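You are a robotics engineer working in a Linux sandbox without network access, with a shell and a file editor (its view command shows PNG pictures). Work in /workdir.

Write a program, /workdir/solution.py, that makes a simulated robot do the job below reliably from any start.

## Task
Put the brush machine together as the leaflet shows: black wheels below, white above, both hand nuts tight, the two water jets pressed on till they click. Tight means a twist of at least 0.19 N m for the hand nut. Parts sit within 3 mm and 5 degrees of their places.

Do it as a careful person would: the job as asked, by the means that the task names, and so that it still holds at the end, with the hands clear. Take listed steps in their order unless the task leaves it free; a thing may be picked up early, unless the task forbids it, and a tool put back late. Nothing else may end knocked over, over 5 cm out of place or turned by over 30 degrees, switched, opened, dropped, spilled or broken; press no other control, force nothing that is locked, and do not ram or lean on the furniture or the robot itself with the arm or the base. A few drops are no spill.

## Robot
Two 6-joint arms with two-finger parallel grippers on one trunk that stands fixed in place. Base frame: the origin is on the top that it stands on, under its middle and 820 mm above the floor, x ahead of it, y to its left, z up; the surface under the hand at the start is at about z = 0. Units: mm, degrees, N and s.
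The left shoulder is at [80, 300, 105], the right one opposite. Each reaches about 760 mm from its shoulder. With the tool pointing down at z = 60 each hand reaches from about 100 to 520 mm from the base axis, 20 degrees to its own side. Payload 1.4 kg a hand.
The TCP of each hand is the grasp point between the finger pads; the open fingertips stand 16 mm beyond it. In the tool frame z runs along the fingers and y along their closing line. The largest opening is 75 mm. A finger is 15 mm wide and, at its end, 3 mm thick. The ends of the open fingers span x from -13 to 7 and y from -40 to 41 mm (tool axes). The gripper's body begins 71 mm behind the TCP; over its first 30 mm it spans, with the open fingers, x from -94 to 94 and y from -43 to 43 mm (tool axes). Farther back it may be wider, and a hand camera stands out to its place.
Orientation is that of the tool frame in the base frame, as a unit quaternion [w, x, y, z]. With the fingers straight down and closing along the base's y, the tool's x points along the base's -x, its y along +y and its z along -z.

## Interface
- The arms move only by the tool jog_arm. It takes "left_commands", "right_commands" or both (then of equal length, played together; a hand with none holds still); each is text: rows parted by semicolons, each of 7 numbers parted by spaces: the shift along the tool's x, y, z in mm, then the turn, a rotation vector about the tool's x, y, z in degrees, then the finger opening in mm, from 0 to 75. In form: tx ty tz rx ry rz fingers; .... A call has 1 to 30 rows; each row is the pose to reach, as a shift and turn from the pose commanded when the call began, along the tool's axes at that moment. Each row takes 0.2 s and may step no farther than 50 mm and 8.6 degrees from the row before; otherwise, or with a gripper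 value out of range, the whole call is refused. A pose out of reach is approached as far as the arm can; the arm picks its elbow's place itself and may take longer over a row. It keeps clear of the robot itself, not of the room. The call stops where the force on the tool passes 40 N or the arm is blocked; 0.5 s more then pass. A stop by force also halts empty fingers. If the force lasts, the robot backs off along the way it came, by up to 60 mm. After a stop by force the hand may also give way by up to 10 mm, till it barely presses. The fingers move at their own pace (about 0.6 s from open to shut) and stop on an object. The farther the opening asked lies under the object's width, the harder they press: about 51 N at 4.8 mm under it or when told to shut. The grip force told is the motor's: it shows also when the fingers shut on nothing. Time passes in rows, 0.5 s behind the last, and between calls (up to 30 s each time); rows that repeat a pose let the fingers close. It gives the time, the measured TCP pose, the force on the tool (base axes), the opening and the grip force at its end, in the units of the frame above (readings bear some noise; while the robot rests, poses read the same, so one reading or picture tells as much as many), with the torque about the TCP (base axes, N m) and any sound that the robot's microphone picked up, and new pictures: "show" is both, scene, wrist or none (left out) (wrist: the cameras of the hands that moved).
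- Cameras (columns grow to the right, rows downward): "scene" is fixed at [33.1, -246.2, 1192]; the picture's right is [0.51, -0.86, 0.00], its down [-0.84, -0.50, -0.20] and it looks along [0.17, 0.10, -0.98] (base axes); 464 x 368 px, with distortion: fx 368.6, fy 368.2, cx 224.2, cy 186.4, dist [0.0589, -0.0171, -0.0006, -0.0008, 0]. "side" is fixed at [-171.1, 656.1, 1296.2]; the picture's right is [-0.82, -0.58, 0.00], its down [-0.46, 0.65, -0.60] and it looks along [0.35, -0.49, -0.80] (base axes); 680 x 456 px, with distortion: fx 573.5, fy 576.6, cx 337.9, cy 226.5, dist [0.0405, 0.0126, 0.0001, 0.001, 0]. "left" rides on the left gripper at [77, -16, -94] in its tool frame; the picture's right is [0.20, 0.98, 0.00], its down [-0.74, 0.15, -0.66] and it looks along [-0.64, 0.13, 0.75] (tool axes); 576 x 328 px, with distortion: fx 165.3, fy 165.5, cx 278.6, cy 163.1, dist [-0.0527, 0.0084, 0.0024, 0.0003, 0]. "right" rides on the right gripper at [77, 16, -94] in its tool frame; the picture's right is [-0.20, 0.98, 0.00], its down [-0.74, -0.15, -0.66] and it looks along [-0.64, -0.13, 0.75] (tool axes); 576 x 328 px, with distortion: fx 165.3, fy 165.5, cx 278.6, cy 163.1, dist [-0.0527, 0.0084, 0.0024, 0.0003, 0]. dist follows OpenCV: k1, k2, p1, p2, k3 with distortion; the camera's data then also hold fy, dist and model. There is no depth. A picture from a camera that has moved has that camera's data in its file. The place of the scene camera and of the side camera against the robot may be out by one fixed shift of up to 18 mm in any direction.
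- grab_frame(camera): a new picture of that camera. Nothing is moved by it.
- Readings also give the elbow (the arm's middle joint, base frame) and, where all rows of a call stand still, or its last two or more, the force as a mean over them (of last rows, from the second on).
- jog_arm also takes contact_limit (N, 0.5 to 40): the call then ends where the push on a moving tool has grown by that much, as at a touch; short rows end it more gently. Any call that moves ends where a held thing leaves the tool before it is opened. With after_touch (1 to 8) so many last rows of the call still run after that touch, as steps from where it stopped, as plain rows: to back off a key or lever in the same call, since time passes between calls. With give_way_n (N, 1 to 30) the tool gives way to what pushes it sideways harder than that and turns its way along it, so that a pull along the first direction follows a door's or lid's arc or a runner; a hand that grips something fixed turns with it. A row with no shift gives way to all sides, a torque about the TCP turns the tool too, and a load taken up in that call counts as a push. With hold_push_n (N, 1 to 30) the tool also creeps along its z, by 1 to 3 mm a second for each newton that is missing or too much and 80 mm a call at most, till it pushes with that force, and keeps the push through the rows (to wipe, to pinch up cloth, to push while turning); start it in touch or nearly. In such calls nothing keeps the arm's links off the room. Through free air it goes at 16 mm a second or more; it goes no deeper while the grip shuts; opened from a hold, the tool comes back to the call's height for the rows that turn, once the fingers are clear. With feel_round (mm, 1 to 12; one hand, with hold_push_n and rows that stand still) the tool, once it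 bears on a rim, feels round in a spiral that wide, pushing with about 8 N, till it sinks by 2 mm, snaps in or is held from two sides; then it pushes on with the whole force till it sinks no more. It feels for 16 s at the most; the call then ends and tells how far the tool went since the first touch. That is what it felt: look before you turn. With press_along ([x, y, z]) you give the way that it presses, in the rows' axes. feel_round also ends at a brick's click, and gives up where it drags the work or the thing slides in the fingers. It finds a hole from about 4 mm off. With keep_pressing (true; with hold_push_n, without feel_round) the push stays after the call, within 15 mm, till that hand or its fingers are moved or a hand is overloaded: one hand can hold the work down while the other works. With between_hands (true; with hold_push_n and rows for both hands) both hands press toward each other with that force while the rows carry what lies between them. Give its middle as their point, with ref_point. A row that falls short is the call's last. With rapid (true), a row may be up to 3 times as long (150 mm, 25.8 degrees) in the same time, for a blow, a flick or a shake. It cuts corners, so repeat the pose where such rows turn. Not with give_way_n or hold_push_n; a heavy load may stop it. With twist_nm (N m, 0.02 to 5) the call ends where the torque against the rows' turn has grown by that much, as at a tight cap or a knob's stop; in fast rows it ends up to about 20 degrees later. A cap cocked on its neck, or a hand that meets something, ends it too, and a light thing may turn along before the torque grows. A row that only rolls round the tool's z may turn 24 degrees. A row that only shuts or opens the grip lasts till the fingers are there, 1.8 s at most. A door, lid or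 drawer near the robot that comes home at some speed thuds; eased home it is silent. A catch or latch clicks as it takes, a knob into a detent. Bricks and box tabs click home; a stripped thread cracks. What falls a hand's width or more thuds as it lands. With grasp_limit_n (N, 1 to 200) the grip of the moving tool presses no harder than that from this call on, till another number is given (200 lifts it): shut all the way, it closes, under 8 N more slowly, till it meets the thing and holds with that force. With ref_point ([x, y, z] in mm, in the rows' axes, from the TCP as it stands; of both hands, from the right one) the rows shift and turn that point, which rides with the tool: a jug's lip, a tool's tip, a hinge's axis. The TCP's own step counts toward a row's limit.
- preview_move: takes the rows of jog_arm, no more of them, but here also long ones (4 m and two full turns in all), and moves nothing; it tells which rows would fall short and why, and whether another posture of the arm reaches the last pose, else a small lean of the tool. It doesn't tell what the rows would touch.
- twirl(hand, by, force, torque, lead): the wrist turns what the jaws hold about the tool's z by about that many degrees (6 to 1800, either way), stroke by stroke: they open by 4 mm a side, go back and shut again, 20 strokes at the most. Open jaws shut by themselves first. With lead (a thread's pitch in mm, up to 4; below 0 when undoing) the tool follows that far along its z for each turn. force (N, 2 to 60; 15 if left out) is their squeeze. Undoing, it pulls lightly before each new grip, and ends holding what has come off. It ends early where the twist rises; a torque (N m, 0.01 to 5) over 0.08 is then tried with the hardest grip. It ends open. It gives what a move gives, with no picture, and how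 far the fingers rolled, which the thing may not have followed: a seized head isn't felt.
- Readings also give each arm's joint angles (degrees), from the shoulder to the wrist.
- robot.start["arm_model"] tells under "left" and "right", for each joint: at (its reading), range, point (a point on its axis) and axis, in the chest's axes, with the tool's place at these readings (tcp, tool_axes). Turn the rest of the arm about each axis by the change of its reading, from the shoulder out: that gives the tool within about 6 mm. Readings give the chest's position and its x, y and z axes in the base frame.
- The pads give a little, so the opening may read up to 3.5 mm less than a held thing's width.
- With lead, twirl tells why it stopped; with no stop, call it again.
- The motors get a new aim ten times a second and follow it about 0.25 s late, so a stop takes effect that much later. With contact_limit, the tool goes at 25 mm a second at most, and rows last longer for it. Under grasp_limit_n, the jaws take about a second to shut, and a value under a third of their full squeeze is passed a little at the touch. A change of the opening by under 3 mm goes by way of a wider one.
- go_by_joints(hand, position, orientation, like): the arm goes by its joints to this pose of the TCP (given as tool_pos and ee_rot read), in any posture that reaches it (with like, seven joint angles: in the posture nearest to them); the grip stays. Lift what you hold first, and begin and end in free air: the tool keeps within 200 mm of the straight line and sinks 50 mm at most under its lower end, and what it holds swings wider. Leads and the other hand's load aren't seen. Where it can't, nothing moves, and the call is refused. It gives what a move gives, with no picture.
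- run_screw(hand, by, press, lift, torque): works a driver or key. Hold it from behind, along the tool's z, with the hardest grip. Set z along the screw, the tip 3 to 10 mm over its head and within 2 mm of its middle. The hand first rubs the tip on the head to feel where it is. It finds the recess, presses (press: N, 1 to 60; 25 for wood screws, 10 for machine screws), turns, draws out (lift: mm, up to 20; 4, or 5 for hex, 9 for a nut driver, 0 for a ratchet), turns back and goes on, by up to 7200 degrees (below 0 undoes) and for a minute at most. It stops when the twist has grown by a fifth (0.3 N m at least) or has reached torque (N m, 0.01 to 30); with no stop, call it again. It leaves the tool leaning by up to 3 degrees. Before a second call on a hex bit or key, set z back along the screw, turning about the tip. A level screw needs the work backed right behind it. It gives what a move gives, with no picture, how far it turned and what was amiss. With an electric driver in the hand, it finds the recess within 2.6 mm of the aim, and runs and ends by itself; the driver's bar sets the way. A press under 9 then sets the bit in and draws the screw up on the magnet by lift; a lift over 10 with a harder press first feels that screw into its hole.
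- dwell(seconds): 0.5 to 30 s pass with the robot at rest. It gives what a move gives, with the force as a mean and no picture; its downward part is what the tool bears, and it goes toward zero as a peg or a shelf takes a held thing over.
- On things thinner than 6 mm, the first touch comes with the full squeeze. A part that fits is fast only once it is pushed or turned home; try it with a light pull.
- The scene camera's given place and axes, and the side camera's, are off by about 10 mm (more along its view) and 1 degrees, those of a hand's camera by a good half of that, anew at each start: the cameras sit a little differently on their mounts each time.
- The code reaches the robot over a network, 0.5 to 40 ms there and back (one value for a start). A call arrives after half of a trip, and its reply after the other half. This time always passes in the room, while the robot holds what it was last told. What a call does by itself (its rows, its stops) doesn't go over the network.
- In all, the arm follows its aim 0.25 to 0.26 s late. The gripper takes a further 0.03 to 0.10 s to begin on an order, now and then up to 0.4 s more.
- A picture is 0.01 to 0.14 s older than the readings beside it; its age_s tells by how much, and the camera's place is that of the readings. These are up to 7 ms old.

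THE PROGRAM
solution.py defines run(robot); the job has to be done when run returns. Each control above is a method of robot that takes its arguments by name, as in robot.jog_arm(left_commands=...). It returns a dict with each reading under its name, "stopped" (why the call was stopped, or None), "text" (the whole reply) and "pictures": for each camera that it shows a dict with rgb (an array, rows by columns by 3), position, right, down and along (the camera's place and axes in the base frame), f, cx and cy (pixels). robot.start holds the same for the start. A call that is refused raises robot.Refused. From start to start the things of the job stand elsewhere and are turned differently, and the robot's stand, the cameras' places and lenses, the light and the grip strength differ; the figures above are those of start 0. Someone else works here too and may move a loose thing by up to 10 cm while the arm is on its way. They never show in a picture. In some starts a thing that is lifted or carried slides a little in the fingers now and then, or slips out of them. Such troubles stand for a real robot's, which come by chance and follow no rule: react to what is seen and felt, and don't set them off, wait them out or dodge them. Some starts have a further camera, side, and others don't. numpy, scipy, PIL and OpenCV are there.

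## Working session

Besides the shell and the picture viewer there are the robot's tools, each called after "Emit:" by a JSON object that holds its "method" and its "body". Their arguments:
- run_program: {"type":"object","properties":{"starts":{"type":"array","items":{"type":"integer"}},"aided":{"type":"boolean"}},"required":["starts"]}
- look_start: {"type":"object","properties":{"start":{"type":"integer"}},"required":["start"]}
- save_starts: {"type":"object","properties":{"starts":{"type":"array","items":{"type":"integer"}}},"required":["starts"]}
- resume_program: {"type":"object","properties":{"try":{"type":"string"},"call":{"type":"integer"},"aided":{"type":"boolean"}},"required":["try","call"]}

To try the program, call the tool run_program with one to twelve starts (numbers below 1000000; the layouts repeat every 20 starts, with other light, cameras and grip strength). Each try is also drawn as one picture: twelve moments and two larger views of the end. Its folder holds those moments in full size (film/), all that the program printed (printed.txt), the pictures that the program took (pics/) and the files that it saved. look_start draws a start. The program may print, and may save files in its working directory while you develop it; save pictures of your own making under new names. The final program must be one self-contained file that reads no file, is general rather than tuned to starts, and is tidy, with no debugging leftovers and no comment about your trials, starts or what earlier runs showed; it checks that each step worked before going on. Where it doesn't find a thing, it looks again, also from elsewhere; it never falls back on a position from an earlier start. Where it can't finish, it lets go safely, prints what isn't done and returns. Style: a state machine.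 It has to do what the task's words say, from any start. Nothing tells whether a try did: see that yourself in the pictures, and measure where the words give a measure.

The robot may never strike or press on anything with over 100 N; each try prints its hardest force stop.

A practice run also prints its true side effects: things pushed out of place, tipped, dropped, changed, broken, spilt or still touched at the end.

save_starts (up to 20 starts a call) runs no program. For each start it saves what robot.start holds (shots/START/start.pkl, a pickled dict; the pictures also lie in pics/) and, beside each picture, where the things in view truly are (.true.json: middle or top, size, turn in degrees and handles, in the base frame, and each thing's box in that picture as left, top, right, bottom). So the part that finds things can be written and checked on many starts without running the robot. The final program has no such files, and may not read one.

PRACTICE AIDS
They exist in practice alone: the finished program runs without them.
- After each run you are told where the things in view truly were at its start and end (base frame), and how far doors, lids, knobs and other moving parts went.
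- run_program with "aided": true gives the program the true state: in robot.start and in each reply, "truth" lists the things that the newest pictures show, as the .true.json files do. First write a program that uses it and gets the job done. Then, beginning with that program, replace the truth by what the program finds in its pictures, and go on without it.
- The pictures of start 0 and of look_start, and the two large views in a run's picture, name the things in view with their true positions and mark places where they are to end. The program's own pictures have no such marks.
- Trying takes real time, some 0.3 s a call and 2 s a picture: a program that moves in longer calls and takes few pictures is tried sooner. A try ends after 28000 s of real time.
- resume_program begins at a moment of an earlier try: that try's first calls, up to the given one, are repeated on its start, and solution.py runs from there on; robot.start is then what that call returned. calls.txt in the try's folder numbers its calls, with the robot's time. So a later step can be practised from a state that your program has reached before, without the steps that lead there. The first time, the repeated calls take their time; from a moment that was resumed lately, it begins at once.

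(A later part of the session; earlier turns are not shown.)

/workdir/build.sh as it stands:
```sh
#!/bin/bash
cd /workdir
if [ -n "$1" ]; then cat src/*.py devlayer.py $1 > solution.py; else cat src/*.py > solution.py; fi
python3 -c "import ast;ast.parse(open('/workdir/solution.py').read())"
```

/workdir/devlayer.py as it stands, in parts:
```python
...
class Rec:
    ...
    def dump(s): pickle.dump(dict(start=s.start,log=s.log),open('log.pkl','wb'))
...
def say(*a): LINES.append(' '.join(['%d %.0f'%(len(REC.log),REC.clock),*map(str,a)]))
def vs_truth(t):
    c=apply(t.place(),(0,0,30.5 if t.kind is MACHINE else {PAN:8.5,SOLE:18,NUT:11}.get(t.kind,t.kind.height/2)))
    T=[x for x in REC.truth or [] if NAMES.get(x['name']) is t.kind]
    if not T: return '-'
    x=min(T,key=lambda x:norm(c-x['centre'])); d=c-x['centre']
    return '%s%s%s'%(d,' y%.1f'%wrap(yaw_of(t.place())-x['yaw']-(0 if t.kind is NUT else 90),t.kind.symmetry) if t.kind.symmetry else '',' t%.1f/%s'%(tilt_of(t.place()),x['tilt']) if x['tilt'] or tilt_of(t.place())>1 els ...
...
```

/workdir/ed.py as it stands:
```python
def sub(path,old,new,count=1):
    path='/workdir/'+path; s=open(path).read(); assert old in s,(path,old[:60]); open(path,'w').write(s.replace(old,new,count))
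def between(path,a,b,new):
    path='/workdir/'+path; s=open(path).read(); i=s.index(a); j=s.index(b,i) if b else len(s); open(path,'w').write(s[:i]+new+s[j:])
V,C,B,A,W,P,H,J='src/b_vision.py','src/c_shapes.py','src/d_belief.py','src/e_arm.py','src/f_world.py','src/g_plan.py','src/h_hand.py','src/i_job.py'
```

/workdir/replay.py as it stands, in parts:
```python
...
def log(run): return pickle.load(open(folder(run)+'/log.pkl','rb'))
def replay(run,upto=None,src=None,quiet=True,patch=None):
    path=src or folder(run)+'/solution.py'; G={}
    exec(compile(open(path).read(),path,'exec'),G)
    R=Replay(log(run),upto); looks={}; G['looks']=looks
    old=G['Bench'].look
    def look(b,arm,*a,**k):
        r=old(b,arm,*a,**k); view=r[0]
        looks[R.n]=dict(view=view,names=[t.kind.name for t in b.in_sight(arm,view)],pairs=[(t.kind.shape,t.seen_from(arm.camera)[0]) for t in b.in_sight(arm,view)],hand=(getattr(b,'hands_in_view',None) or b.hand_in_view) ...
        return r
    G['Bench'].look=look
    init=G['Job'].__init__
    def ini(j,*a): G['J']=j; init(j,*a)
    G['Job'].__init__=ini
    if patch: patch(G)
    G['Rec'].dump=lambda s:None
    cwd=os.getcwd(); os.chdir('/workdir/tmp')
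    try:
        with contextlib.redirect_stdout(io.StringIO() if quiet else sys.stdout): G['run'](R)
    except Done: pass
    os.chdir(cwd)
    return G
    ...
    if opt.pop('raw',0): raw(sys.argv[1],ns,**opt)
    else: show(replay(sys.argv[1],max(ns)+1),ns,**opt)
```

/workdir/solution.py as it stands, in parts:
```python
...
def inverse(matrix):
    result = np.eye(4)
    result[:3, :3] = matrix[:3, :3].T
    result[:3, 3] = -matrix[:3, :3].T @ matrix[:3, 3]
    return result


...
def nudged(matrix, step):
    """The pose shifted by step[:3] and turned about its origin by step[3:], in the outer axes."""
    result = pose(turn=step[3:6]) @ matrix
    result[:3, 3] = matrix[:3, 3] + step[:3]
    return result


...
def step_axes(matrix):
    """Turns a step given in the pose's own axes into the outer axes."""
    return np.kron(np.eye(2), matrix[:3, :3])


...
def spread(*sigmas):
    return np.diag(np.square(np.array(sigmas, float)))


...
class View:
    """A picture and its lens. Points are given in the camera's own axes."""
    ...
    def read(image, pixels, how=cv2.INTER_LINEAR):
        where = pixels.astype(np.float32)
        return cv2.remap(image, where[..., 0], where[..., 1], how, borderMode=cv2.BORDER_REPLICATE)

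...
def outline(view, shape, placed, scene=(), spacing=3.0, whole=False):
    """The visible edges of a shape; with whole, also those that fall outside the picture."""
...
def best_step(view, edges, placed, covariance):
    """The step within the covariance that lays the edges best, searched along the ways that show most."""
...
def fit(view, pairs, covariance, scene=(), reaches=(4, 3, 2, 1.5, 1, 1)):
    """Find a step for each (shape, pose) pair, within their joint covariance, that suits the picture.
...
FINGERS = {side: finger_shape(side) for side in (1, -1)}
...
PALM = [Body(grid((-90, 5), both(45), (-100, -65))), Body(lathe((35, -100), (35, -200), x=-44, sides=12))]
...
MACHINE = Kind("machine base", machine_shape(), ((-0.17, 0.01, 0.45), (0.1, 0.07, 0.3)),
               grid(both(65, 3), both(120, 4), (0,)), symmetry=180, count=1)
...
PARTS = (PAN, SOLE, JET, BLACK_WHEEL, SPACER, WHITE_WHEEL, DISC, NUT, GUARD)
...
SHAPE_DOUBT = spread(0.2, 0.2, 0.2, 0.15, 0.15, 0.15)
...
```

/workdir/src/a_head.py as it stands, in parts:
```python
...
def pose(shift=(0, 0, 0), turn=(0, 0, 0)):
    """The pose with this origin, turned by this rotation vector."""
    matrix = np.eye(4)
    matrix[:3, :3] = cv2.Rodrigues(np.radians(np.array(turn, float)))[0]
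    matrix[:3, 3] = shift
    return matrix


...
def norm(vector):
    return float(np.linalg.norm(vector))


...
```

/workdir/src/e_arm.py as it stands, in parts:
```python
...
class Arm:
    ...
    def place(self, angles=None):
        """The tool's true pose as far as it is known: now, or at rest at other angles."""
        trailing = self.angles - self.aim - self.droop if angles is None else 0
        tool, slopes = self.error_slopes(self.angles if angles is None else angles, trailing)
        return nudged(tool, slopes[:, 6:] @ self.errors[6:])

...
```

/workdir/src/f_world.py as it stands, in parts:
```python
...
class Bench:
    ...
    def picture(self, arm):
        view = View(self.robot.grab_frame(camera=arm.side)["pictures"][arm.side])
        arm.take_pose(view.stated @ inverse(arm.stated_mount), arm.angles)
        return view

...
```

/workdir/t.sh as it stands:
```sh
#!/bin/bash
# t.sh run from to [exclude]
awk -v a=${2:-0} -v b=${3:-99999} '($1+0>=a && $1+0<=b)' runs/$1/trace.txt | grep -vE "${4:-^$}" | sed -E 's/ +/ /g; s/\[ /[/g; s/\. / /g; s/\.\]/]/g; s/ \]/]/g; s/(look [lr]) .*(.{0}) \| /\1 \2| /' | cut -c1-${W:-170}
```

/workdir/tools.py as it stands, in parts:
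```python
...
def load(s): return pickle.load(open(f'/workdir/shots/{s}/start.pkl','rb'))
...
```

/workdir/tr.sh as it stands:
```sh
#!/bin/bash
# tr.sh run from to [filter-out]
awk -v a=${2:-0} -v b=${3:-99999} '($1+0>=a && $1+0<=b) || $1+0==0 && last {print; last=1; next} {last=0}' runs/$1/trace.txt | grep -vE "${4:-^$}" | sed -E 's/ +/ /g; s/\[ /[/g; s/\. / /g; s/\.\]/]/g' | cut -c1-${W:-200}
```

```bash
cd /workdir && W=200 ./tr.sh 009_start9 863 1010 | cut -c1-200
```

```text
863 1888 look r macbas:0.82 watjet:1.00 watjet:1.00 blawhe:0.90 blawhe:0.71 splpan:0.72 solbru:0.79 whiwhe:0.88 cladis:0.87 hannut:1.00 hannut:1.00 whiwhe:0.92 splgua:0.92 cladis:0.79 | macbas[-5.1 -7
863 1888 > choose
863 1888 plan splgua right direct True at [506.7 -479.3 11.9] head 88 pitch 37 q [-13 41 62 63 129 -107]
863 1888 > pick
866 1900 settle [-1.2 1.3 2.3 0.3 -0.3 0.1] droop [-0.3 -3.1 3.2 0.5 -1.2 -1.1]
867 1900 look r macbas:0.33 splgua:0.69 | splgua[-11.9 -11.7 -0.6] y-1.4 macbas[-5.1 -7.9 -0.3] y-1.5
870 1903 look r macbas:0.36 splgua:0.60 | macbas[-5.1 -7.9 -0.3] y-1.5
873 1915 settle [-1 -1.4 5.3 -0.4 -0.3 -0.1] droop [0.2 -6.8 -4 -0.2 2.7 -0.8]
874 1916 fingers 0 F[-1.9 0.3 3.3] w5.7
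875 1916 look r macbas:0.37 splgua:0.32 | splgua[-13.1 -11.5 -1.1] y-1.4 macbas[-5.1 -7.9 -0.3] y-1.5
876 1919 > bring
881 1942 look l macbas:0.80 watjet:0.92 watjet:0.89 blawhe:0.61 blawhe:0.61 sparin:1.00 sparin:0.69 splpan:0.83 solbru:0.80 whiwhe:0.83 hannut:1.00 whiwhe:0.81 splgua:0.98 cladis:0.96 | macbas[-5.2 -7
882 1942 look l macbas:0.82 watjet:1.00 watjet:1.00 blawhe:0.62 blawhe:0.61 sparin:1.00 sparin:0.69 splpan:0.87 solbru:0.90 whiwhe:0.97 hannut:1.00 whiwhe:0.93 splgua:1.00 cladis:0.95 | macbas[-5.2 -7
883 1942 retrace MOVED splgua
883 1942 look r macbas:0.82 watjet:0.80 watjet:0.84 splpan:0.78 whiwhe:0.66 cladis:0.85 hannut:0.84 splgua:0.63 | splgua[-4.2 -27.2 -1.7] y-1.0 t13.1/8 macbas[-5.2 -7.9 -0.3] y-1.5
886 1953 settle [0.1 7.3 12.9 3.5 -1 0.7] droop [0.2 -6.8 -4 -0.2 2.7 -0.8]
887 1953 retrace MOVED splgua
887 1953 look l macbas:0.83 watjet:0.94 watjet:1.00 blawhe:0.57 blawhe:0.59 sparin:1.00 sparin:0.74 splpan:0.86 solbru:0.80 whiwhe:0.87 hannut:1.00 whiwhe:0.93 splgua:1.00 cladis:0.87 | macbas[-5.2 -7
888 1953 look r macbas:0.97 watjet:0.83 watjet:1.00 blawhe:0.88 splpan:1.00 whiwhe:0.81 cladis:0.70 hannut:0.71 splgua:0.35 | splgua[-3.3 -11.1 -0.1] y-0.8 t11.7/12 macbas[-5.2 -7.9 -0.3] y-1.5
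891 1964 settle [-0.6 0.3 -4.2 0.1 1.1 0.2] droop [0.5 3.9 -0.2 -3.7 -6.8 1.2]
892 1964 look l macbas:0.80 watjet:0.94 watjet:0.90 blawhe:0.64 blawhe:0.54 sparin:1.00 sparin:0.66 splpan:0.87 solbru:0.80 whiwhe:0.99 hannut:1.00 whiwhe:0.93 splgua:0.97 cladis:0.80 | macbas[-5.2 -7
893 1964 look r macbas:0.96 watjet:0.82 watjet:0.85 splpan:0.94 whiwhe:0.80 cladis:0.78 hannut:0.82 splgua:0.18 | splgua[-3.2 -11.2 -0.5] y-1.2 t7.9/8 macbas[-5.2 -7.9 -0.3] y-1.5
895 1973 settle [-0.3 -0.7 -2.3 -0.3 0.5 -0.2] droop [0.2 5 1.9 -1 -5.3 1.3]
896 1973 look l macbas:0.84 watjet:0.88 watjet:0.90 blawhe:0.59 blawhe:0.65 sparin:1.00 sparin:0.66 splpan:0.91 solbru:0.80 whiwhe:0.89 hannut:1.00 whiwhe:0.92 splgua:1.00 cladis:0.91 | macbas[-5.2 -8
897 1973 look r macbas:0.93 watjet:0.79 watjet:1.00 splpan:0.80 whiwhe:0.77 cladis:0.73 hannut:0.77 splgua:0.18 | splgua[-4 -11.3 -0.1] y-1.5 t8.5/9 macbas[-5.2 -7.9 -0.3] y-1.5
899 1982 settle [-0.3 -0.5 -1.1 -0.4 0.1 -0.1] droop [0.4 4.8 3.1 0.1 -2.9 1.2]
900 1982 look l macbas:0.81 watjet:0.88 watjet:0.84 blawhe:0.61 blawhe:0.60 sparin:1.00 sparin:0.66 splpan:0.90 solbru:0.89 whiwhe:0.93 hannut:1.00 whiwhe:0.96 splgua:1.00 cladis:0.87 | macbas[-5.2 -8
901 1982 look r macbas:0.95 watjet:0.92 watjet:1.00 splpan:0.82 whiwhe:0.74 cladis:0.85 hannut:0.75 splgua:0.18 | splgua[-3.3 -11.3 -0.4] y-1.5 t8.9/9 macbas[-5.2 -8 -0.3] y-1.5
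901 1982 > lower
902 1985 lower to 41.7 h 47.3 off [0.7 -1.1 47.3 -0.4 -7.9 -0.1] F[0.4 0.4 0.8] w5.7 T[419 -166 186] y90.0 t8
903 1986 lower to 47.3 h 47.8 off [1 -0.3 47.8 -0.4 -8 -0.1] F[4.6 -0.3 0.9] w5.7 T[420 -166 186] y90.0 t8
904 1986 look l macbas:0.81 watjet:0.88 watjet:0.95 blawhe:0.60 blawhe:0.59 sparin:1.00 sparin:0.66 splpan:0.90 solbru:0.89 whiwhe:0.91 hannut:1.00 whiwhe:0.92 splgua:0.93 cladis:0.92 | macbas[-5.2 -8
905 1986 retrace MOVED splgua
905 1986 look r macbas:0.85 watjet:0.87 watjet:0.99 splpan:0.61 whiwhe:0.69 cladis:0.83 hannut:0.72 splgua:0.64 | splgua[-4.4 -27.6 0.9] y-0.8 t12.9/8 macbas[-5.2 -8 -0.3] y-1.5
907 1994 lower to 58.0 h 60.3 off [-2.2 -6.6 60.3 -0.8 -9 -0.5] F[-5.8 -4.8 -6.8] w5.7 T[416 -156 195] y88.0 t14
907 1994 stir to 2.0 h 60.3 off [-2.2 -6.6 60.3 -0.8 -9 -0.5] F[-5.8 -4.8 -6.8] w5.7 T[416 -156 195] y88.0 t14
908 1995 lower to 48.3 h 59.6 off [-2 -5.8 59.6 -0.7 -8.9 -0.4] F[0.8 -3.1 7.2] w5.7 T[416 -155 195] y88.0 t14
909 1996 lower to 59.6 h 60.8 off [-2 -5.9 60.8 -0.9 -8.8 -0.4] F[-5.8 -5.1 -8.8] w5.7 T[417 -155 195] y88.0 t14
910 1996 retrace MOVED splgua
910 1996 look l macbas:0.84 watjet:1.00 watjet:0.90 blawhe:0.60 blawhe:0.62 sparin:1.00 sparin:0.66 splpan:0.88 solbru:0.89 whiwhe:0.91 hannut:1.00 whiwhe:0.79 splgua:0.95 cladis:0.89 | macbas[-5.2 -8
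911 1996 look r macbas:0.91 watjet:0.85 watjet:1.00 blawhe:0.81 splpan:0.92 whiwhe:0.90 cladis:0.85 hannut:0.89 splgua:0.19 | splgua[-3.5 -11.2 0.4] y-0.6 t14.3/14 macbas[-5.2 -8 -0.3] y-1.5
913 2005 lower to 41.0 h 41.3 off [-7 -13.6 41.3 -2.8 -6 -0.9] F[-0.2 -1.3 2 ] w5.7 T[414 -177 180] y89.0 t7
913 2005 stir to 3.5 h 41.3 off [-7 -13.6 41.3 -2.8 -6 -0.9] F[-0.2 -1.3 2 ] w5.7 T[414 -177 180] y89.0 t7
914 2007 lower to 29.3 h 33.9 off [-6.7 -13.4 33.9 -3 -4.8 -0.9] F[-1.4 -2.1 3.2] w5.7 T[415 -177 174] y89.0 t6
915 2008 lower to 33.9 h 34.2 off [-6.2 -13.8 34.2 -3 -4.9 -1 ] F[-2.1 -0.9 0.6] w5.7 T[415 -177 174] y89.0 t6
916 2008 look l macbas:0.85 watjet:0.94 watjet:0.80 blawhe:0.57 blawhe:0.58 sparin:1.00 sparin:1.00 splpan:0.90 solbru:0.89 whiwhe:0.86 hannut:0.98 whiwhe:0.87 splgua:1.00 cladis:0.97 | macbas[-5.2 -9
917 2008 retrace MOVED splgua
917 2008 look r macbas:0.85 watjet:0.81 watjet:1.00 splpan:0.92 whiwhe:0.80 cladis:0.89 hannut:0.67 splgua:0.62 | splgua[-4.5 -27.8 -0.4] y-1.1 t8.9/6 macbas[-5.2 -9 -0.3] y-1.5
919 2017 lower to 33.5 h 34.2 off [-8.3 -26.9 34.2 -4.8 -4.3 -1.7] F[-5.1 -7.5 -4.4] w5.7 T[415 -174 169] y87.0 t16
919 2017 stir to 2.0 h 34.2 off [-8.3 -26.9 34.2 -4.8 -4.3 -1.7] F[-5.1 -7.5 -4.4] w5.7 T[415 -174 169] y87.0 t16
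920 2020 lower to 22.2 h 33.0 off [-7.3 -27 33 -4.7 -4.3 -1.4] F[-4.9 -6.2 1.4] w5.7 T[416 -174 169] y88.0 t16
921 2022 lower to 33.0 h 34.1 off [-7.8 -26.9 34.1 -4.7 -4.3 -1.7] F[-5.5 -7.5 -3.5] w5.7 T[416 -174 169] y87.0 t16
922 2022 retrace MOVED splgua
922 2022 look l macbas:0.81 watjet:0.76 watjet:0.85 blawhe:0.58 blawhe:0.58 sparin:1.00 sparin:0.66 splpan:0.93 solbru:1.00 whiwhe:0.90 hannut:1.00 whiwhe:0.77 splgua:0.99 cladis:0.90 | macbas[-5.2 -9
923 2022 retrace MOVED splgua
923 2022 look r macbas:0.88 watjet:0.74 blawhe:0.88 splpan:0.69 whiwhe:0.70 cladis:0.86 hannut:0.74 splgua:0.61 | splgua[-5.3 -26.7 4.7] y-0.2 t7.1/16 macbas[-5.2 -8.9 -0.3] y-1.5
925 2031 lower to 33.0 h 34.1 off [-8.1 -28.8 34.1 -5.2 -4.4 -1.7] F[-8.6 -8 -6.5] w5.7 T[415 -174 168] y87.0 t15
925 2031 stir to 5.0 h 34.1 off [-8.1 -28.8 34.1 -5.2 -4.4 -1.7] F[-8.6 -8 -6.5] w5.7 T[415 -174 168] y87.0 t15
926 2033 lower to 22.1 h 33.1 off [-7.8 -28.8 33.1 -5.2 -4.2 -1.8] F[-8.6 -7.9 -2.9] w5.7 T[416 -174 168] y87.0 t15
927 2035 lower to 33.1 h 34.3 off [-7.7 -28.8 34.3 -5.2 -4.3 -1.8] F[-0.3 -5.8 -0.4] w5.7 T[416 -174 168] y87.0 t15
928 2035 retrace MOVED splgua
928 2035 look l macbas:0.80 watjet:0.82 watjet:0.78 blawhe:0.48 blawhe:0.54 sparin:1.00 sparin:1.00 splpan:0.87 solbru:0.89 whiwhe:0.98 hannut:1.00 whiwhe:0.83 splgua:0.99 cladis:0.96 | macbas[-5.2 -8
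929 2035 retrace MOVED splgua
929 2035 look r macbas:0.93 watjet:0.74 blawhe:0.84 splpan:0.89 whiwhe:0.65 cladis:0.75 hannut:0.70 splgua:0.67 | splgua[-4.9 -26.9 4.3] y-0.2 t6.5/15 macbas[-5.2 -8.9 -0.3] y-1.5
931 2044 lower to 32.7 h 34.5 off [-7.6 -28.3 34.5 -5 -4.5 -1.9] F[-5.2 -7.3 -4.4] w5.7 T[416 -173 169] y87.0 t15
931 2044 stir to 3.5 h 34.5 off [-7.6 -28.3 34.5 -5 -4.5 -1.9] F[-5.2 -7.3 -4.4] w5.7 T[416 -173 169] y87.0 t15
932 2046 lower to 22.5 h 34.2 off [-6.1 -28.3 34.2 -5.1 -4.4 -1.4] F[-9.8 -6.9 -3 ] w5.7 T[417 -173 169] y88.0 t15
933 2048 lower to 34.2 h 34.6 off [-6.9 -28.2 34.6 -5 -4.5 -1.7] F[5.5 -2.8 4.3] w5.7 T[417 -173 169] y87.0 t15
934 2048 retrace MOVED splgua
934 2048 look l macbas:0.82 watjet:0.70 watjet:0.78 blawhe:0.59 blawhe:0.63 sparin:1.00 sparin:1.00 splpan:0.87 solbru:0.89 whiwhe:0.91 hannut:1.00 whiwhe:0.83 splgua:0.98 cladis:0.92 | macbas[-5.2 -8
935 2048 look r macbas:0.94 watjet:0.74 blawhe:0.80 splpan:0.96 whiwhe:0.80 cladis:0.94 hannut:0.70 splgua:0.34 | splgua[-4.3 -11.5 0.5] y-0.5 t15.9/15 macbas[-5.2 -8.9 -0.3] y-1.5
935 2048 TROUBLE lower: the splash guard does not go down
935 2048 > recover
936 2053 lower to 44.1 h 46.4 off [1 -15.1 46.4 -3.4 -7.8 -1.6] F[4.8 0.2 5.3] w5.7 T[420 -176 184] y89.0 t8
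937 2055 lower to 58.4 h 56.4 off [-0.3 -3.1 56.4 -1 -8.6 -0.1] F[-0.8 -0.5 -4.9] w5.7 T[418 -168 194] y90.0 t8
938 2056 lower to 65.0 h 65.4 off [-0.7 -2.4 65.4 -0.6 -8.9 -0.4] F[-5 -0.2 -5.4] w5.7 T[417 -167 203] y90.0 t9
938 2056 > bring
943 2061 look l macbas:0.81 watjet:0.88 watjet:0.90 blawhe:0.62 blawhe:0.53 sparin:1.00 sparin:0.97 splpan:0.91 solbru:0.80 whiwhe:0.83 hannut:1.00 whiwhe:0.92 splgua:1.00 cladis:0.89 | macbas[-5.2 -8
944 2061 look l macbas:0.83 watjet:0.88 watjet:0.90 blawhe:0.62 blawhe:0.57 sparin:0.69 sparin:1.00 splpan:0.91 solbru:0.80 whiwhe:0.85 hannut:1.00 whiwhe:0.89 splgua:0.99 cladis:0.90 | macbas[-5.2 -8
945 2061 look r macbas:0.87 watjet:0.80 watjet:1.00 splpan:0.95 whiwhe:0.62 cladis:0.83 hannut:0.91 splgua:0.14 | splgua[-3.8 -10.6 0.3] y-1.4 t9.4/9 macbas[-5.2 -8.9 -0.3] y-1.5
947 2070 settle [-0.1 -0.1 -0.4 -0.1 0.2 -0.1] droop [-0.1 5.1 3 0.6 -3.2 1.8]
948 2070 look l macbas:0.80 watjet:0.88 watjet:1.00 blawhe:0.55 blawhe:0.60 sparin:0.69 sparin:0.96 splpan:0.88 solbru:0.80 whiwhe:0.87 hannut:1.00 whiwhe:0.92 splgua:1.00 cladis:0.88 | macbas[-5.2 -8
949 2070 retrace MOVED splgua
949 2070 look r macbas:0.82 watjet:0.91 watjet:1.00 splpan:0.80 whiwhe:0.77 cladis:0.84 hannut:0.78 splgua:0.75 | splgua[-4.4 -28.4 -1.6] y-0.8 t13.5/9 macbas[-5.2 -8.9 -0.3] y-1.5
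951 2080 settle [-0.8 3.6 14 2.2 -1.8 0.7] droop [0.2 -6.8 -6.6 -10 -6.8 2 ]
952 2080 retrace MOVED splgua
952 2080 look l macbas:0.77 watjet:0.88 watjet:0.95 blawhe:0.63 blawhe:0.60 sparin:1.00 sparin:0.69 splpan:0.90 solbru:0.80 whiwhe:0.80 hannut:1.00 whiwhe:0.77 splgua:0.99 cladis:0.84 | macbas[-5.2 -8
953 2080 retrace MOVED splgua
953 2080 look r macbas:0.85 watjet:0.77 watjet:0.95 blawhe:0.68 splpan:0.92 whiwhe:0.87 cladis:0.81 hannut:0.87 splgua:0.73 | splgua[-4.1 -27.9 0.6] y0.1 t11.0/13 macbas[-5.2 -8.9 -0.3] y-1.5
956 2090 settle [0.5 5.4 13.3 2.9 -1.9 0.7] droop [0.2 -6.8 -6.6 -10 -6.8 2 ]
957 2090 retrace MOVED splgua
957 2090 look l macbas:0.80 watjet:0.88 watjet:0.95 blawhe:0.63 blawhe:0.56 sparin:1.00 sparin:0.69 splpan:0.95 solbru:0.89 whiwhe:0.81 cladis:0.83 hannut:1.00 whiwhe:0.86 splgua:1.00 cladis:0.82 | ma
958 2090 retrace MOVED splgua
958 2090 look r macbas:0.91 watjet:0.79 watjet:1.00 blawhe:0.90 splpan:0.92 whiwhe:0.99 cladis:0.65 hannut:0.70 splgua:0.62 | splgua[-4.1 -28.3 0.3] y0.1 t11.3/13 macbas[-5.2 -9 -0.3] y-1.5
962 2101 settle [0.2 6.9 13.7 3.1 -1.8 1 ] droop [0.2 -6.8 -6.6 -10 -6.8 2 ]
963 2101 retrace MOVED splgua
963 2101 look l macbas:0.80 watjet:0.93 watjet:1.00 blawhe:0.66 blawhe:0.68 sparin:1.00 sparin:0.69 splpan:0.90 solbru:0.89 whiwhe:0.87 cladis:0.81 hannut:1.00 whiwhe:0.86 splgua:1.00 cladis:0.95 | ma
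964 2101 retrace MOVED splgua
964 2101 look r macbas:0.94 watjet:0.79 watjet:1.00 blawhe:1.00 splpan:0.92 whiwhe:0.97 cladis:0.77 hannut:0.76 splgua:0.69 | splgua[-3.8 -27.8 1 ] y0.2 t11.2/13 macbas[-5.2 -9 -0.3] y-1.5
964 2101 > lower
965 2104 lower to 51.5 h 63.0 off [5.7 12.1 63 2.9 -10.7 0.6] F[-1.7 -0.6 4.8] w5.7 T[422 -140 201] y89.0 t13
966 2105 lower to 63.0 h 65.2 off [4.7 10.5 65.2 2.3 -9.9 0.5] F[-5.3 -2.9 -4.1] w5.7 T[422 -141 202] y89.0 t13
967 2105 retrace MOVED splgua
967 2105 look l macbas:0.80 watjet:0.93 watjet:1.00 blawhe:0.57 blawhe:0.66 sparin:1.00 sparin:0.70 splpan:0.91 solbru:0.89 whiwhe:0.83 cladis:0.72 hannut:1.00 whiwhe:0.96 splgua:1.00 cladis:0.90 | ma
968 2105 retrace MOVED splgua
968 2105 look r macbas:0.89 watjet:0.79 watjet:1.00 blawhe:0.79 splpan:1.00 whiwhe:0.96 cladis:0.79 hannut:0.73 splgua:0.70 | splgua[-4 -27.5 0.9] y0.2 t10.4/13 macbas[-5.2 -9 -0.3] y-1.5
970 2113 lower to 64.7 h 66.9 off [3 9.3 66.9 2 -9.6 0.5] F[-4.6 -1.4 -3.3] w5.7 T[421 -142 204] y89.0 t13
970 2113 stir to 2.0 h 66.9 off [3 9.3 66.9 2 -9.6 0.5] F[-4.6 -1.4 -3.3] w5.7 T[421 -142 204] y89.0 t13
971 2115 lower to 54.9 h 64.5 off [4.1 12.1 64.5 2.7 -10.7 0.6] F[2.6 0.2 6.5] w5.7 T[421 -140 202] y89.0 t13
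972 2117 lower to 64.5 h 66.4 off [3.3 9.4 66.4 2.1 -9.6 0.4] F[-5.1 -1 -3.8] w5.7 T[421 -141 204] y89.0 t13
973 2117 retrace MOVED splgua
973 2117 look l macbas:0.79 watjet:0.93 watjet:1.00 blawhe:0.62 blawhe:0.60 sparin:1.00 sparin:0.70 splpan:0.89 solbru:0.89 whiwhe:0.91 cladis:0.71 hannut:1.00 whiwhe:0.82 splgua:0.99 cladis:0.84 | ma
974 2117 retrace MOVED splgua
974 2117 look r macbas:0.91 watjet:0.78 watjet:1.00 blawhe:0.65 splpan:0.91 whiwhe:0.96 cladis:1.00 hannut:0.88 splgua:0.58 | splgua[-3.9 -27.5 -0.5] y0.1 t9.8/13 macbas[-5.2 -9 -0.3] y-1.5
976 2125 lower to 64.3 h 65.5 off [3.8 10.7 65.5 2.1 -9.6 0.8] F[2 2.2 0.9] w5.7 T[421 -141 203] y89.0 t13
976 2125 stir to 3.5 h 65.5 off [3.8 10.7 65.5 2.1 -9.6 0.8] F[2 2.2 0.9] w5.7 T[421 -141 203] y89.0 t13
977 2127 lower to 53.5 h 63.3 off [4.9 11.7 63.3 2.6 -10.7 0.9] F[4.3 0.9 8.9] w5.7 T[421 -140 202] y89.0 t14
978 2128 lower to 63.3 h 65.3 off [3.6 9.8 65.3 2 -9.7 0.7] F[-6 -0.9 -4.3] w5.7 T[421 -142 203] y89.0 t13
979 2128 retrace MOVED splgua
979 2128 look l macbas:0.78 watjet:0.88 watjet:1.00 blawhe:0.62 blawhe:0.60 sparin:1.00 sparin:0.70 splpan:0.82 solbru:1.00 whiwhe:0.80 cladis:0.81 hannut:1.00 whiwhe:0.83 splgua:1.00 cladis:0.90 | ma
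980 2128 look r macbas:0.95 watjet:0.78 watjet:1.00 blawhe:0.88 splpan:1.00 whiwhe:0.98 cladis:0.84 hannut:0.91 splgua:0.33 | splgua[-3.9 -11.2 -0.8] y-0.6 t12.6/13 macbas[-5.2 -9 -0.3] y-1.5
982 2137 lower to 37.8 h 28.4 off [-10.4 -5.2 28.5 -1.7 -3.8 -0.1] F[4.3 0.3 1.9] w5.7 T[413 -169 167] y90.0 t5
982 2137 stir to 2.0 h 28.4 off [-10.4 -5.2 28.5 -1.7 -3.8 -0.1] F[4.3 0.3 1.9] w5.7 T[413 -169 167] y90.0 t5
983 2139 lower to 16.4 h 10.9 off [-9.4 -4 10.9 -1.2 -1 -0.1] F[-5.5 0.7 -2.3] w5.7 T[417 -168 150] y90.0 t2
984 2140 lower to -1.0 h -0.1 off [-9.9 -0.7 -0 -0 1.4 -0 ] F[-8.9 0.2 -2.5] w5.7 T[418 -166 140] y90.0 t1
985 2140 look l macbas:0.73 watjet:0.88 watjet:0.95 blawhe:0.63 blawhe:0.66 sparin:1.00 sparin:0.70 splpan:0.87 solbru:0.89 whiwhe:0.95 cladis:0.68 hannut:0.96 hannut:1.00 whiwhe:0.73 splgua:0.71 clad
986 2140 look r macbas:0.83 watjet:0.92 splpan:1.00 whiwhe:0.81 cladis:0.81 hannut:0.83 splgua:0.41 | splgua[-4.5 -11.5 -1.2] y-1.4 t1.5/1 macbas[-5.2 -9 -0.3] y-1.5
986 2140 > release
987 2142 fingers 34.0 F[-5.9 -0.6 -1 ] w33.5
988 2144 > verify
989 2144 look l macbas:0.76 watjet:0.93 watjet:0.95 blawhe:0.62 blawhe:0.65 sparin:1.00 sparin:0.70 splpan:0.91 solbru:0.78 whiwhe:0.95 cladis:0.67 hannut:0.96 hannut:1.00 whiwhe:0.82 splgua:0.32 clad
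989 2144 TROUBLE verify: the splash guard is not on its seat
989 2144 > recover
990 2146 fingers 34.0 F[0.7 -0.2 -3.3] w33.6
991 2147 > choose
991 2147 > search
996 2160 look r macbas:0.85 watjet:1.00 watjet:1.00 blawhe:0.89 blawhe:0.88 splpan:0.64 solbru:0.96 whiwhe:0.92 cladis:0.90 hannut:1.00 hannut:1.00 whiwhe:0.96 cladis:0.89 | macbas[-5.2 -9 -0.3] y-1.5
998 2163 look r macbas:0.84 watjet:1.00 watjet:1.00 blawhe:0.56 blawhe:0.67 splpan:0.86 solbru:0.95 whiwhe:0.85 whiwhe:0.95 | macbas[-5.2 -9 -0.3] y-1.5
1000 2166 look r macbas:0.89 watjet:1.00 watjet:1.00 blawhe:0.68 blawhe:0.84 splpan:0.62 solbru:0.54 whiwhe:0.81 hannut:0.93 whiwhe:0.84 cladis:0.72 | macbas[-5.2 -9 -0.3] y-1.5
1000 2166 > verify
1001 2166 look r macbas:0.89 watjet:1.00 watjet:1.00 blawhe:0.71 blawhe:0.85 splpan:0.65 solbru:0.51 whiwhe:0.85 hannut:0.97 whiwhe:0.81 cladis:0.76 splgua:1.00 | macbas[-5.2 -9 -0.3] y-1.5
1001 2166 > choose
1001 2166 > inspect
1003 2169 look r macbas:0.89 watjet:1.00 watjet:1.00 blawhe:0.94 blawhe:0.83 splpan:0.70 solbru:0.98 whiwhe:0.87 cladis:0.90 hannut:1.00 hannut:1.00 whiwhe:0.90 cladis:1.00 splgua:0.74 | macbas[-5.2 -
1005 2172 look r macbas:0.79 watjet:1.00 watjet:1.00 blawhe:0.53 blawhe:0.69 splpan:0.85 solbru:1.00 whiwhe:0.72 whiwhe:0.79 splgua:1.00 | macbas[-5.2 -9 -0.3] y-1.5
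1007 2175 look r macbas:0.89 watjet:1.00 watjet:1.00 blawhe:0.74 blawhe:0.87 splpan:0.65 solbru:0.72 whiwhe:0.85 hannut:1.00 whiwhe:0.86 cladis:0.79 splgua:1.00 | macbas[-5.2 -9 -0.3] y-1.5
1007 2175 > finish
1009 2183 TROUBLE The brush machine is together.
1009 2183 cpu 143
```

```bash
cd /workdir && for r in 008_start4 008_start14 008_start5 008_start7 007_start14 007_start5 007_start7 009_start10; do n=$(grep "plan splgua" runs/$r/trace.txt | head -1 | cut -d' ' -f1); echo "== $r $n"; [ -n "$n" ] && W=150 ./t.sh $r $n $((n+75)) "look|settle|retrace|fingers" | grep -E "lower to|stir|TROUBLE|> (release|verify)" | head -14; done
```

```text
== 008_start4 
== 008_start14 
== 008_start5 53
64 118 TROUBLE pick: the splash guard is not where it was
76 148 TROUBLE pick: the splash guard is not where it was
89 180 TROUBLE pick: the splash guard is not where it was
102 211 TROUBLE pick: the splash guard is not where it was
115 242 TROUBLE pick: the splash guard is not where it was
128 276 TROUBLE pick: the splash guard is not where it was
== 008_start7 53
89 181 lower to 43.0 h 47.1 off [1 -1 47.1 -0.7 -7.9 -0.2] F[-0.3 1.2 1.6] w5.5 T[422 -172 186] y88.0 t7
90 182 lower to 47.1 h 46.9 off [0.4 -0.2 46.9 -0.5 -7.8 -0.1] F[5.1 0.6 2.6] w5.5 T[422 -172 185] y88.0 t7
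93 188 stir to 2.0 h 35.7 off [1.3 -2.9 35.7 -1.6 -7.1 -0.2] F[-2.2 1.1 -3.6] w5.5 T[424 -172 174] y88.0 t7
94 190 lower to 23.7 h 27.8 off [2.5 -1.6 27.8 -0.4 -4.7 -0.1] F[-6.3 0.4 -4.9] w5.5 T[427 -173 167] y88.0 t4
95 191 lower to 27.8 h 27.8 off [2.8 -0.7 27.8 -0.3 -5.2 -0.2] F[6.7 -1.2 3.7] w5.5 T[426 -173 167] y88.0 t4
98 197 stir to 3.5 h 19.4 off [3.1 -1.9 19.4 -1.4 -4.2 -0.2] F[3.5 1.6 2.1] w5.5 T[428 -173 159] y88.0 t3
99 199 lower to 7.4 h 10.5 off [3.1 -2.1 10.5 -0.4 -2.1 -0.2] F[-6.7 0.1 -5.6] w5.5 T[429 -173 150] y88.0 t1
100 200 lower to 10.5 h 8.4 off [2.6 -1.5 8.4 -0.5 -2.1 -0.1] F[7.2 0 1.4] w5.5 T[429 -173 147] y88.0 t1
103 206 stir to 2.0 h -1.3 off [0.7 -2.5 -1.3 -1 -0.6 0] F[-0.2 0 0.1] w5.5 T[430 -173 141] y88.0 t1
105 206 > release
107 209 > verify
== 007_start14 
== 007_start5 
== 007_start7 
== 009_start10 786
827 1802 lower to 46.9 h 57.8 off [-2.5 -7.9 57.8 -0.5 -8.8 -0.8] F[0.4 -5.4 11.9] w5.2 T[416 -155 196] y88.0 t14
828 1803 lower to 57.8 h 58.2 off [-2.1 -7.9 58.2 -0.6 -8.9 -0.7] F[-6 -5.5 -1.3] w5.2 T[416 -155 196] y88.0 t14
832 1811 lower to 43.6 h 44.0 off [1.3 -5.7 44 -2.5 -8.1 -0.1] F[-1.1 1.4 8] w5.2 T[420 -169 183] y90.0 t9
832 1811 stir to 2.0 h 44.0 off [1.3 -5.7 44 -2.5 -8.1 -0.1] F[-1.1 1.4 8] w5.2 T[420 -169 183] y90.0 t9
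833 1812 lower to 32.0 h 44.1 off [1.8 -5.4 44.1 -2.3 -7.9 -0] F[-5.5 1.8 6.1] w5.2 T[421 -169 184] y90.0 t8
834 1813 lower to 44.1 h 45.0 off [1.7 -5.1 45 -2.2 -8.3 0] F[5 -0.8 6.7] w5.2 T[420 -169 184] y90.0 t9
838 1821 lower to 42.4 h 43.8 off [2.3 -6.2 43.8 -2.7 -8.3 0.3] F[2.8 1.7 10.6] w5.2 T[421 -169 183] y90.0 t9
838 1821 stir to 3.5 h 43.8 off [2.3 -6.2 43.8 -2.7 -8.3 0.3] F[2.8 1.7 10.6] w5.2 T[421 -169 183] y90.0 t9
839 1823 lower to 31.8 h 43.5 off [2.5 -6.2 43.5 -2.7 -8.2 0.3] F[-4.2 1.8 9.3] w5.2 T[421 -169 183] y90.0 t9
840 1824 lower to 43.5 h 44.3 off [2.7 -6.2 44.3 -2.7 -8.4 0.3] F[2.5 1.5 7.7] w5.2 T[421 -169 183] y90.0 t9
844 1832 lower to 53.3 h 54.9 off [-1.7 -7.2 54.9 -0.2 -8.3 -0.6] F[6.7 -4.4 7.9] w5.2 T[417 -156 192] y88.0 t13
844 1832 stir to 2.0 h 54.9 off [-1.7 -7.2 54.9 -0.2 -8.3 -0.6] F[6.7 -4.4 7.9] w5.2 T[417 -156 192] y88.0 t13
845 1834 lower to 42.9 h 54.6 off [-1.1 -7.5 54.5 -0.4 -8.3 -0.6] F[-3.2 -6.4 7.7] w5.2 T[417 -156 192] y88.0 t13
846 1835 lower to 54.6 h 55.0 off [-1 -7 55 -0.2 -8.5 -0.6] F[5.5 -3.9 7.2] w5.2 T[417 -156 192] y88.0 t13
```

```bash
cd /workdir && timeout 550 python3 replay.py 009_start9 900,901,904,989 "scale=1.6" && echo ok
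```

```text
bash:  5324 Killed                     timeout 550 python3 replay.py 009_start9 900,901,904,989 "scale=1.6"
```

```bash
cd /workdir && python3 - <<'E'
from ed import *
sub('replay.py',"def replay(run,upto=None,src=None,quiet=True,patch=None):","def replay(run,upto=None,src=None,quiet=True,patch=None,keep=None):")
sub('replay.py',"        looks[R.n]=dict(","        if keep is None or R.n in keep: looks[R.n]=dict(")
sub('replay.py',"replay(sys.argv[1],max(ns)+1),ns","replay(sys.argv[1],max(ns)+1,keep=ns),ns")
E
timeout 550 python3 replay.py 009_start9 900,901,904,989 "scale=1.6" && echo ok
```

```text
ok
```

View /workdir/tmp/v.png

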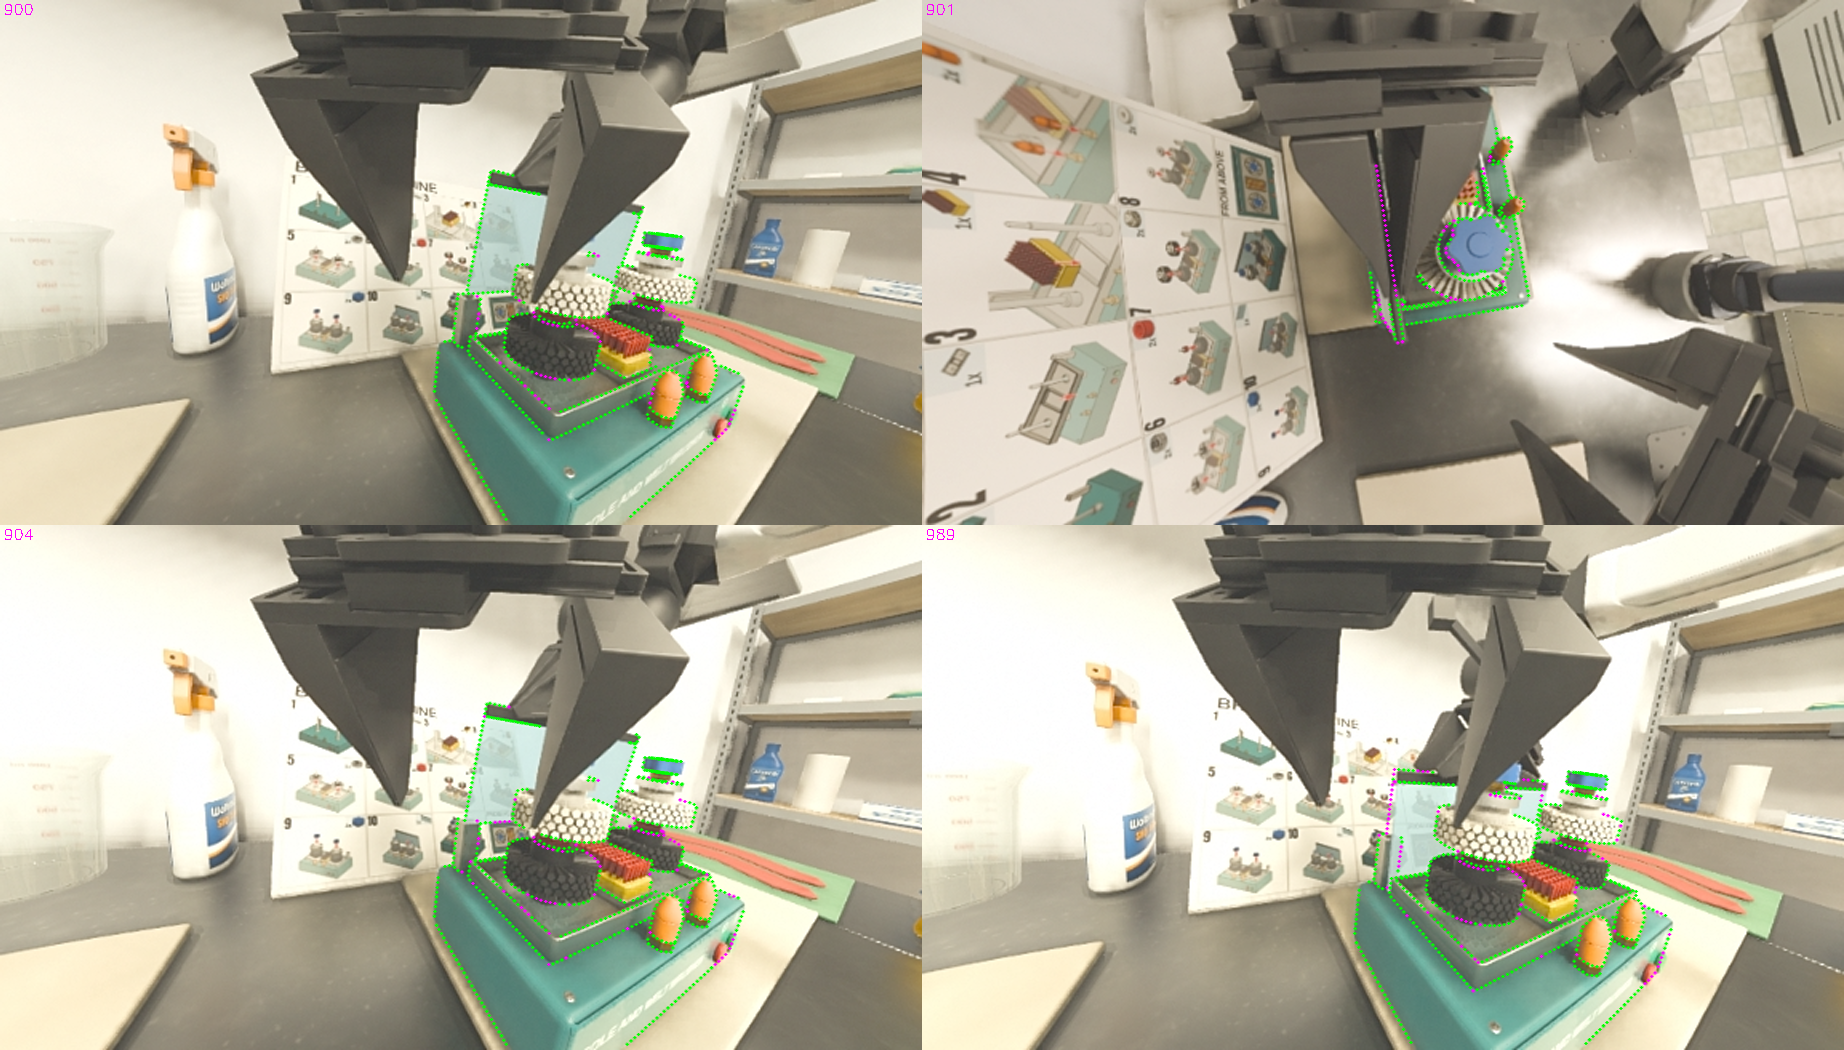

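```bash
cd /workdir && cat > held_data.py <<'E'
import sys,pickle,numpy as np,cv2
from replay import *
out=[]
def patch(G):
    B=G['Bench']; old=B.look; ref={}
    def look(b,arm,lead=None,view=None):
        view=view or b.picture(arm); h=arm.held
        if h is None: ref.pop(arm,None)
        first=h is not None and ref.get(arm,(None,))[0] is not h
        pre=h.pose.copy() if h is not None else None
        r=old(b,arm,lead,view)
        if h is not None and isinstance(h.parent,G['Arm']):
            if first: ref[arm]=(h,h.pose.copy() if np.linalg.norm(h.pose[:3,3]-pre[:3,3])<3 else pre,len(G['REC'].log))
            out.append(dict(run=run,n=len(G['REC'].log),first=first,grip=ref[arm][2],kind=h.kind.name,side=arm.side,png=cv2.imencode('.png',view.rgb.astype(np.uint8))[1].tobytes(),
              lens=dict(f=view.focal[0],fy=view.focal[1],cx=view.centre[0],cy=view.centre[1],dist=view.dist,position=view.stated[:3,3],right=view.stated[:3,0],down=view.stated[:3,1],along=view.stated[:3,2]),
              ref=ref[arm][1],now=h.pose.copy(),mount=arm.camera.pose.copy(),tool=arm.place(),width=arm.width,support=r[1].get(h),
              things=[(t.kind.name,t.place()) for t in b.things if t is not h],truth=G['vs_truth'](h),mtruth=G['vs_truth'](b.machine)))
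        return r
    B.look=look
for run in sys.argv[1:]:
    out.clear(); replay(run,patch=patch,keep=()); pickle.dump(out,open(f'tmp/held_{run}.pkl','wb')); print(run,len(out),flush=True)
E
(timeout 560 python3 held_data.py 009_start9 009_start4 009_start1 009_start2 &  timeout 560 python3 held_data.py 009_start10 009_start5 008_start1 008_start3 008_start7; wait)
```

```text
009_start10 13
009_start5 22
008_start1 30
009_start9 109
008_start3 37
008_start7 17
009_start4 34
009_start1 12
009_start2 22DIVERGED at 152 grab_frame jog_arm
DIVERGED at 179 jog_arm grab_frame
```

```bash
cd /workdir && ./build.sh && cat > held_lib.py <<'E'
import pickle,glob,numpy as np,cv2
exec(compile(open('/workdir/solution.py').read().split('# ----- development layer')[0],'s','exec'))
np.set_printoptions(precision=1,suppress=True,linewidth=200)
K={k.name:k for k in (*PARTS,MACHINE)}
D=[d for f in sorted(glob.glob('/workdir/tmp/held_*.pkl')) for d in pickle.load(open(f,'rb'))]
def setup(d):
    view=View(dict(rgb=cv2.imdecode(np.frombuffer(d['png'],np.uint8),1),**d['lens']))
    back=inverse(d['mount']); w=d['width']
    hand=[(FINGERS[s],back@pose((0,s*w/2,0))) for s in FINGERS]+[(PALM,back)]
    cam=inverse(d['tool']@d['mount'])
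    others=[(K[n].shape,cam@T) for n,T in d['things'] if norm((cam@T)[:3,3])<330]
    return view,back,hand,others
E
cat > held1.py <<'E'
from held_lib import *
for d in D:
    if d['kind']=='splash guard': continue
    view,back,hand,others=setup(d); k=K[d['kind']]; placed=back@d['ref']; scene=hand+others
    A=step_axes(back); exp=A@spread(.6,.3,.6,.3,.6,.3)@A.T+SHAPE_DOUBT; wide=exp+A@spread(6,.1,6,.1,7,.1)@A.T
    e=outline(view,k.shape,placed,scene,4); st=best_step(view,e,placed,wide)
    a=fit(view,[(k.shape,placed)],exp,scene); b=fit(view,[(k.shape,nudged(placed,st))],wide,scene)
    print(d['run'][2:].replace('start',''),d['n'],'*' if d['first'] else ' ',d['kind'][:9],'%.2f %.2f n%d/%d'%(a.support[0],b.support[0],a.counts[0],b.counts[0]),(A.T@a.steps)[[0,2,4]],(A.T@(st+b.steps))[[0,2,4]],'<<<' if b.support[0]>max(a.support[0]+.12,.5) else '')
E
timeout 500 python3 held1.py > tmp/held1.txt; grep -c . tmp/held1.txt; grep "<<<" tmp/held1.txt; python3 - <<'E'
import re,collections,numpy as np
S=collections.defaultdict(list)
for l in open('/workdir/tmp/held1.txt'):
    m=re.match(r'\S+ \d+ . (.{8,9}) (\d\.\d\d) (\d\.\d\d) n(\d+)',l); S[m[1]].append((float(m[2]),float(m[3]),int(m[4])))
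for k,v in S.items(): v=np.array(v); print(k,len(v),np.percentile(v[:,0],[0,10,50,90]).round(2),np.percentile(v[:,1],[0,10,50,90]).round(2),np.median(v[:,2]))
E
```

```text
265
8_1 115   spacer ri 0.84 0.97 n53/53 [ 0.1  0.1 -0. ] [1.2 1.6 8.1] <<<
8_1 151 * white whe 0.57 0.73 n97/99 [ 0.  -0.1  0. ] [ 2.1 -2.4 -1.9] <<<
8_3 189 * clamp dis 0.65 0.80 n51/51 [-0.  -0.  -0.1] [-0.9  1.  -0.7] <<<
9_1 150   splash pa 0.29 0.63 n725/721 [-1.7  0.5  1.4] [ 0.5  5.8 -4.4] <<<
9_4 150   water jet 0.48 0.63 n39/48 [-0.  -0.1  0. ] [ 2.2 -3.7 -0.6] <<<
9_4 220   water jet 0.40 0.55 n51/43 [ 0.2  0.2 -0. ] [-2.2  5.2  1.1] <<<
9_9 169   water jet 0.58 0.80 n51/55 [ 0.3  0.2 -0. ] [ 6.3  7.1 -1.6] <<<
9_9 466   clamp dis 0.73 0.88 n46/47 [ 0.2  0.1 -0.1] [ 0.8 -0.7 -0.2] <<<
black whe 26 [0.66 0.7  0.78 0.85] [0.65 0.68 0.8  0.86] 98.0
spacer ri 34 [0.78 0.82 0.88 0.97] [0.76 0.86 0.95 0.99] 49.0
white whe 29 [0.57 0.64 0.7  0.78] [0.53 0.58 0.72 0.76] 99.0
clamp dis 19 [0.65 0.67 0.8  0.9 ] [0.63 0.66 0.8  0.89] 46.0
hand nut 24 [0.78 0.87 0.92 0.99] [0.79 0.86 0.94 0.99] 50.0
splash pa 83 [0.29 0.65 0.74 0.84] [0.57 0.62 0.72 0.84] 664.0
sole brus 13 [0.72 0.73 0.87 0.9 ] [0.72 0.74 0.87 0.89] 67.0
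water jet 37 [0.29 0.46 0.58 0.68] [0.35 0.43 0.55 0.72] 51.0
```

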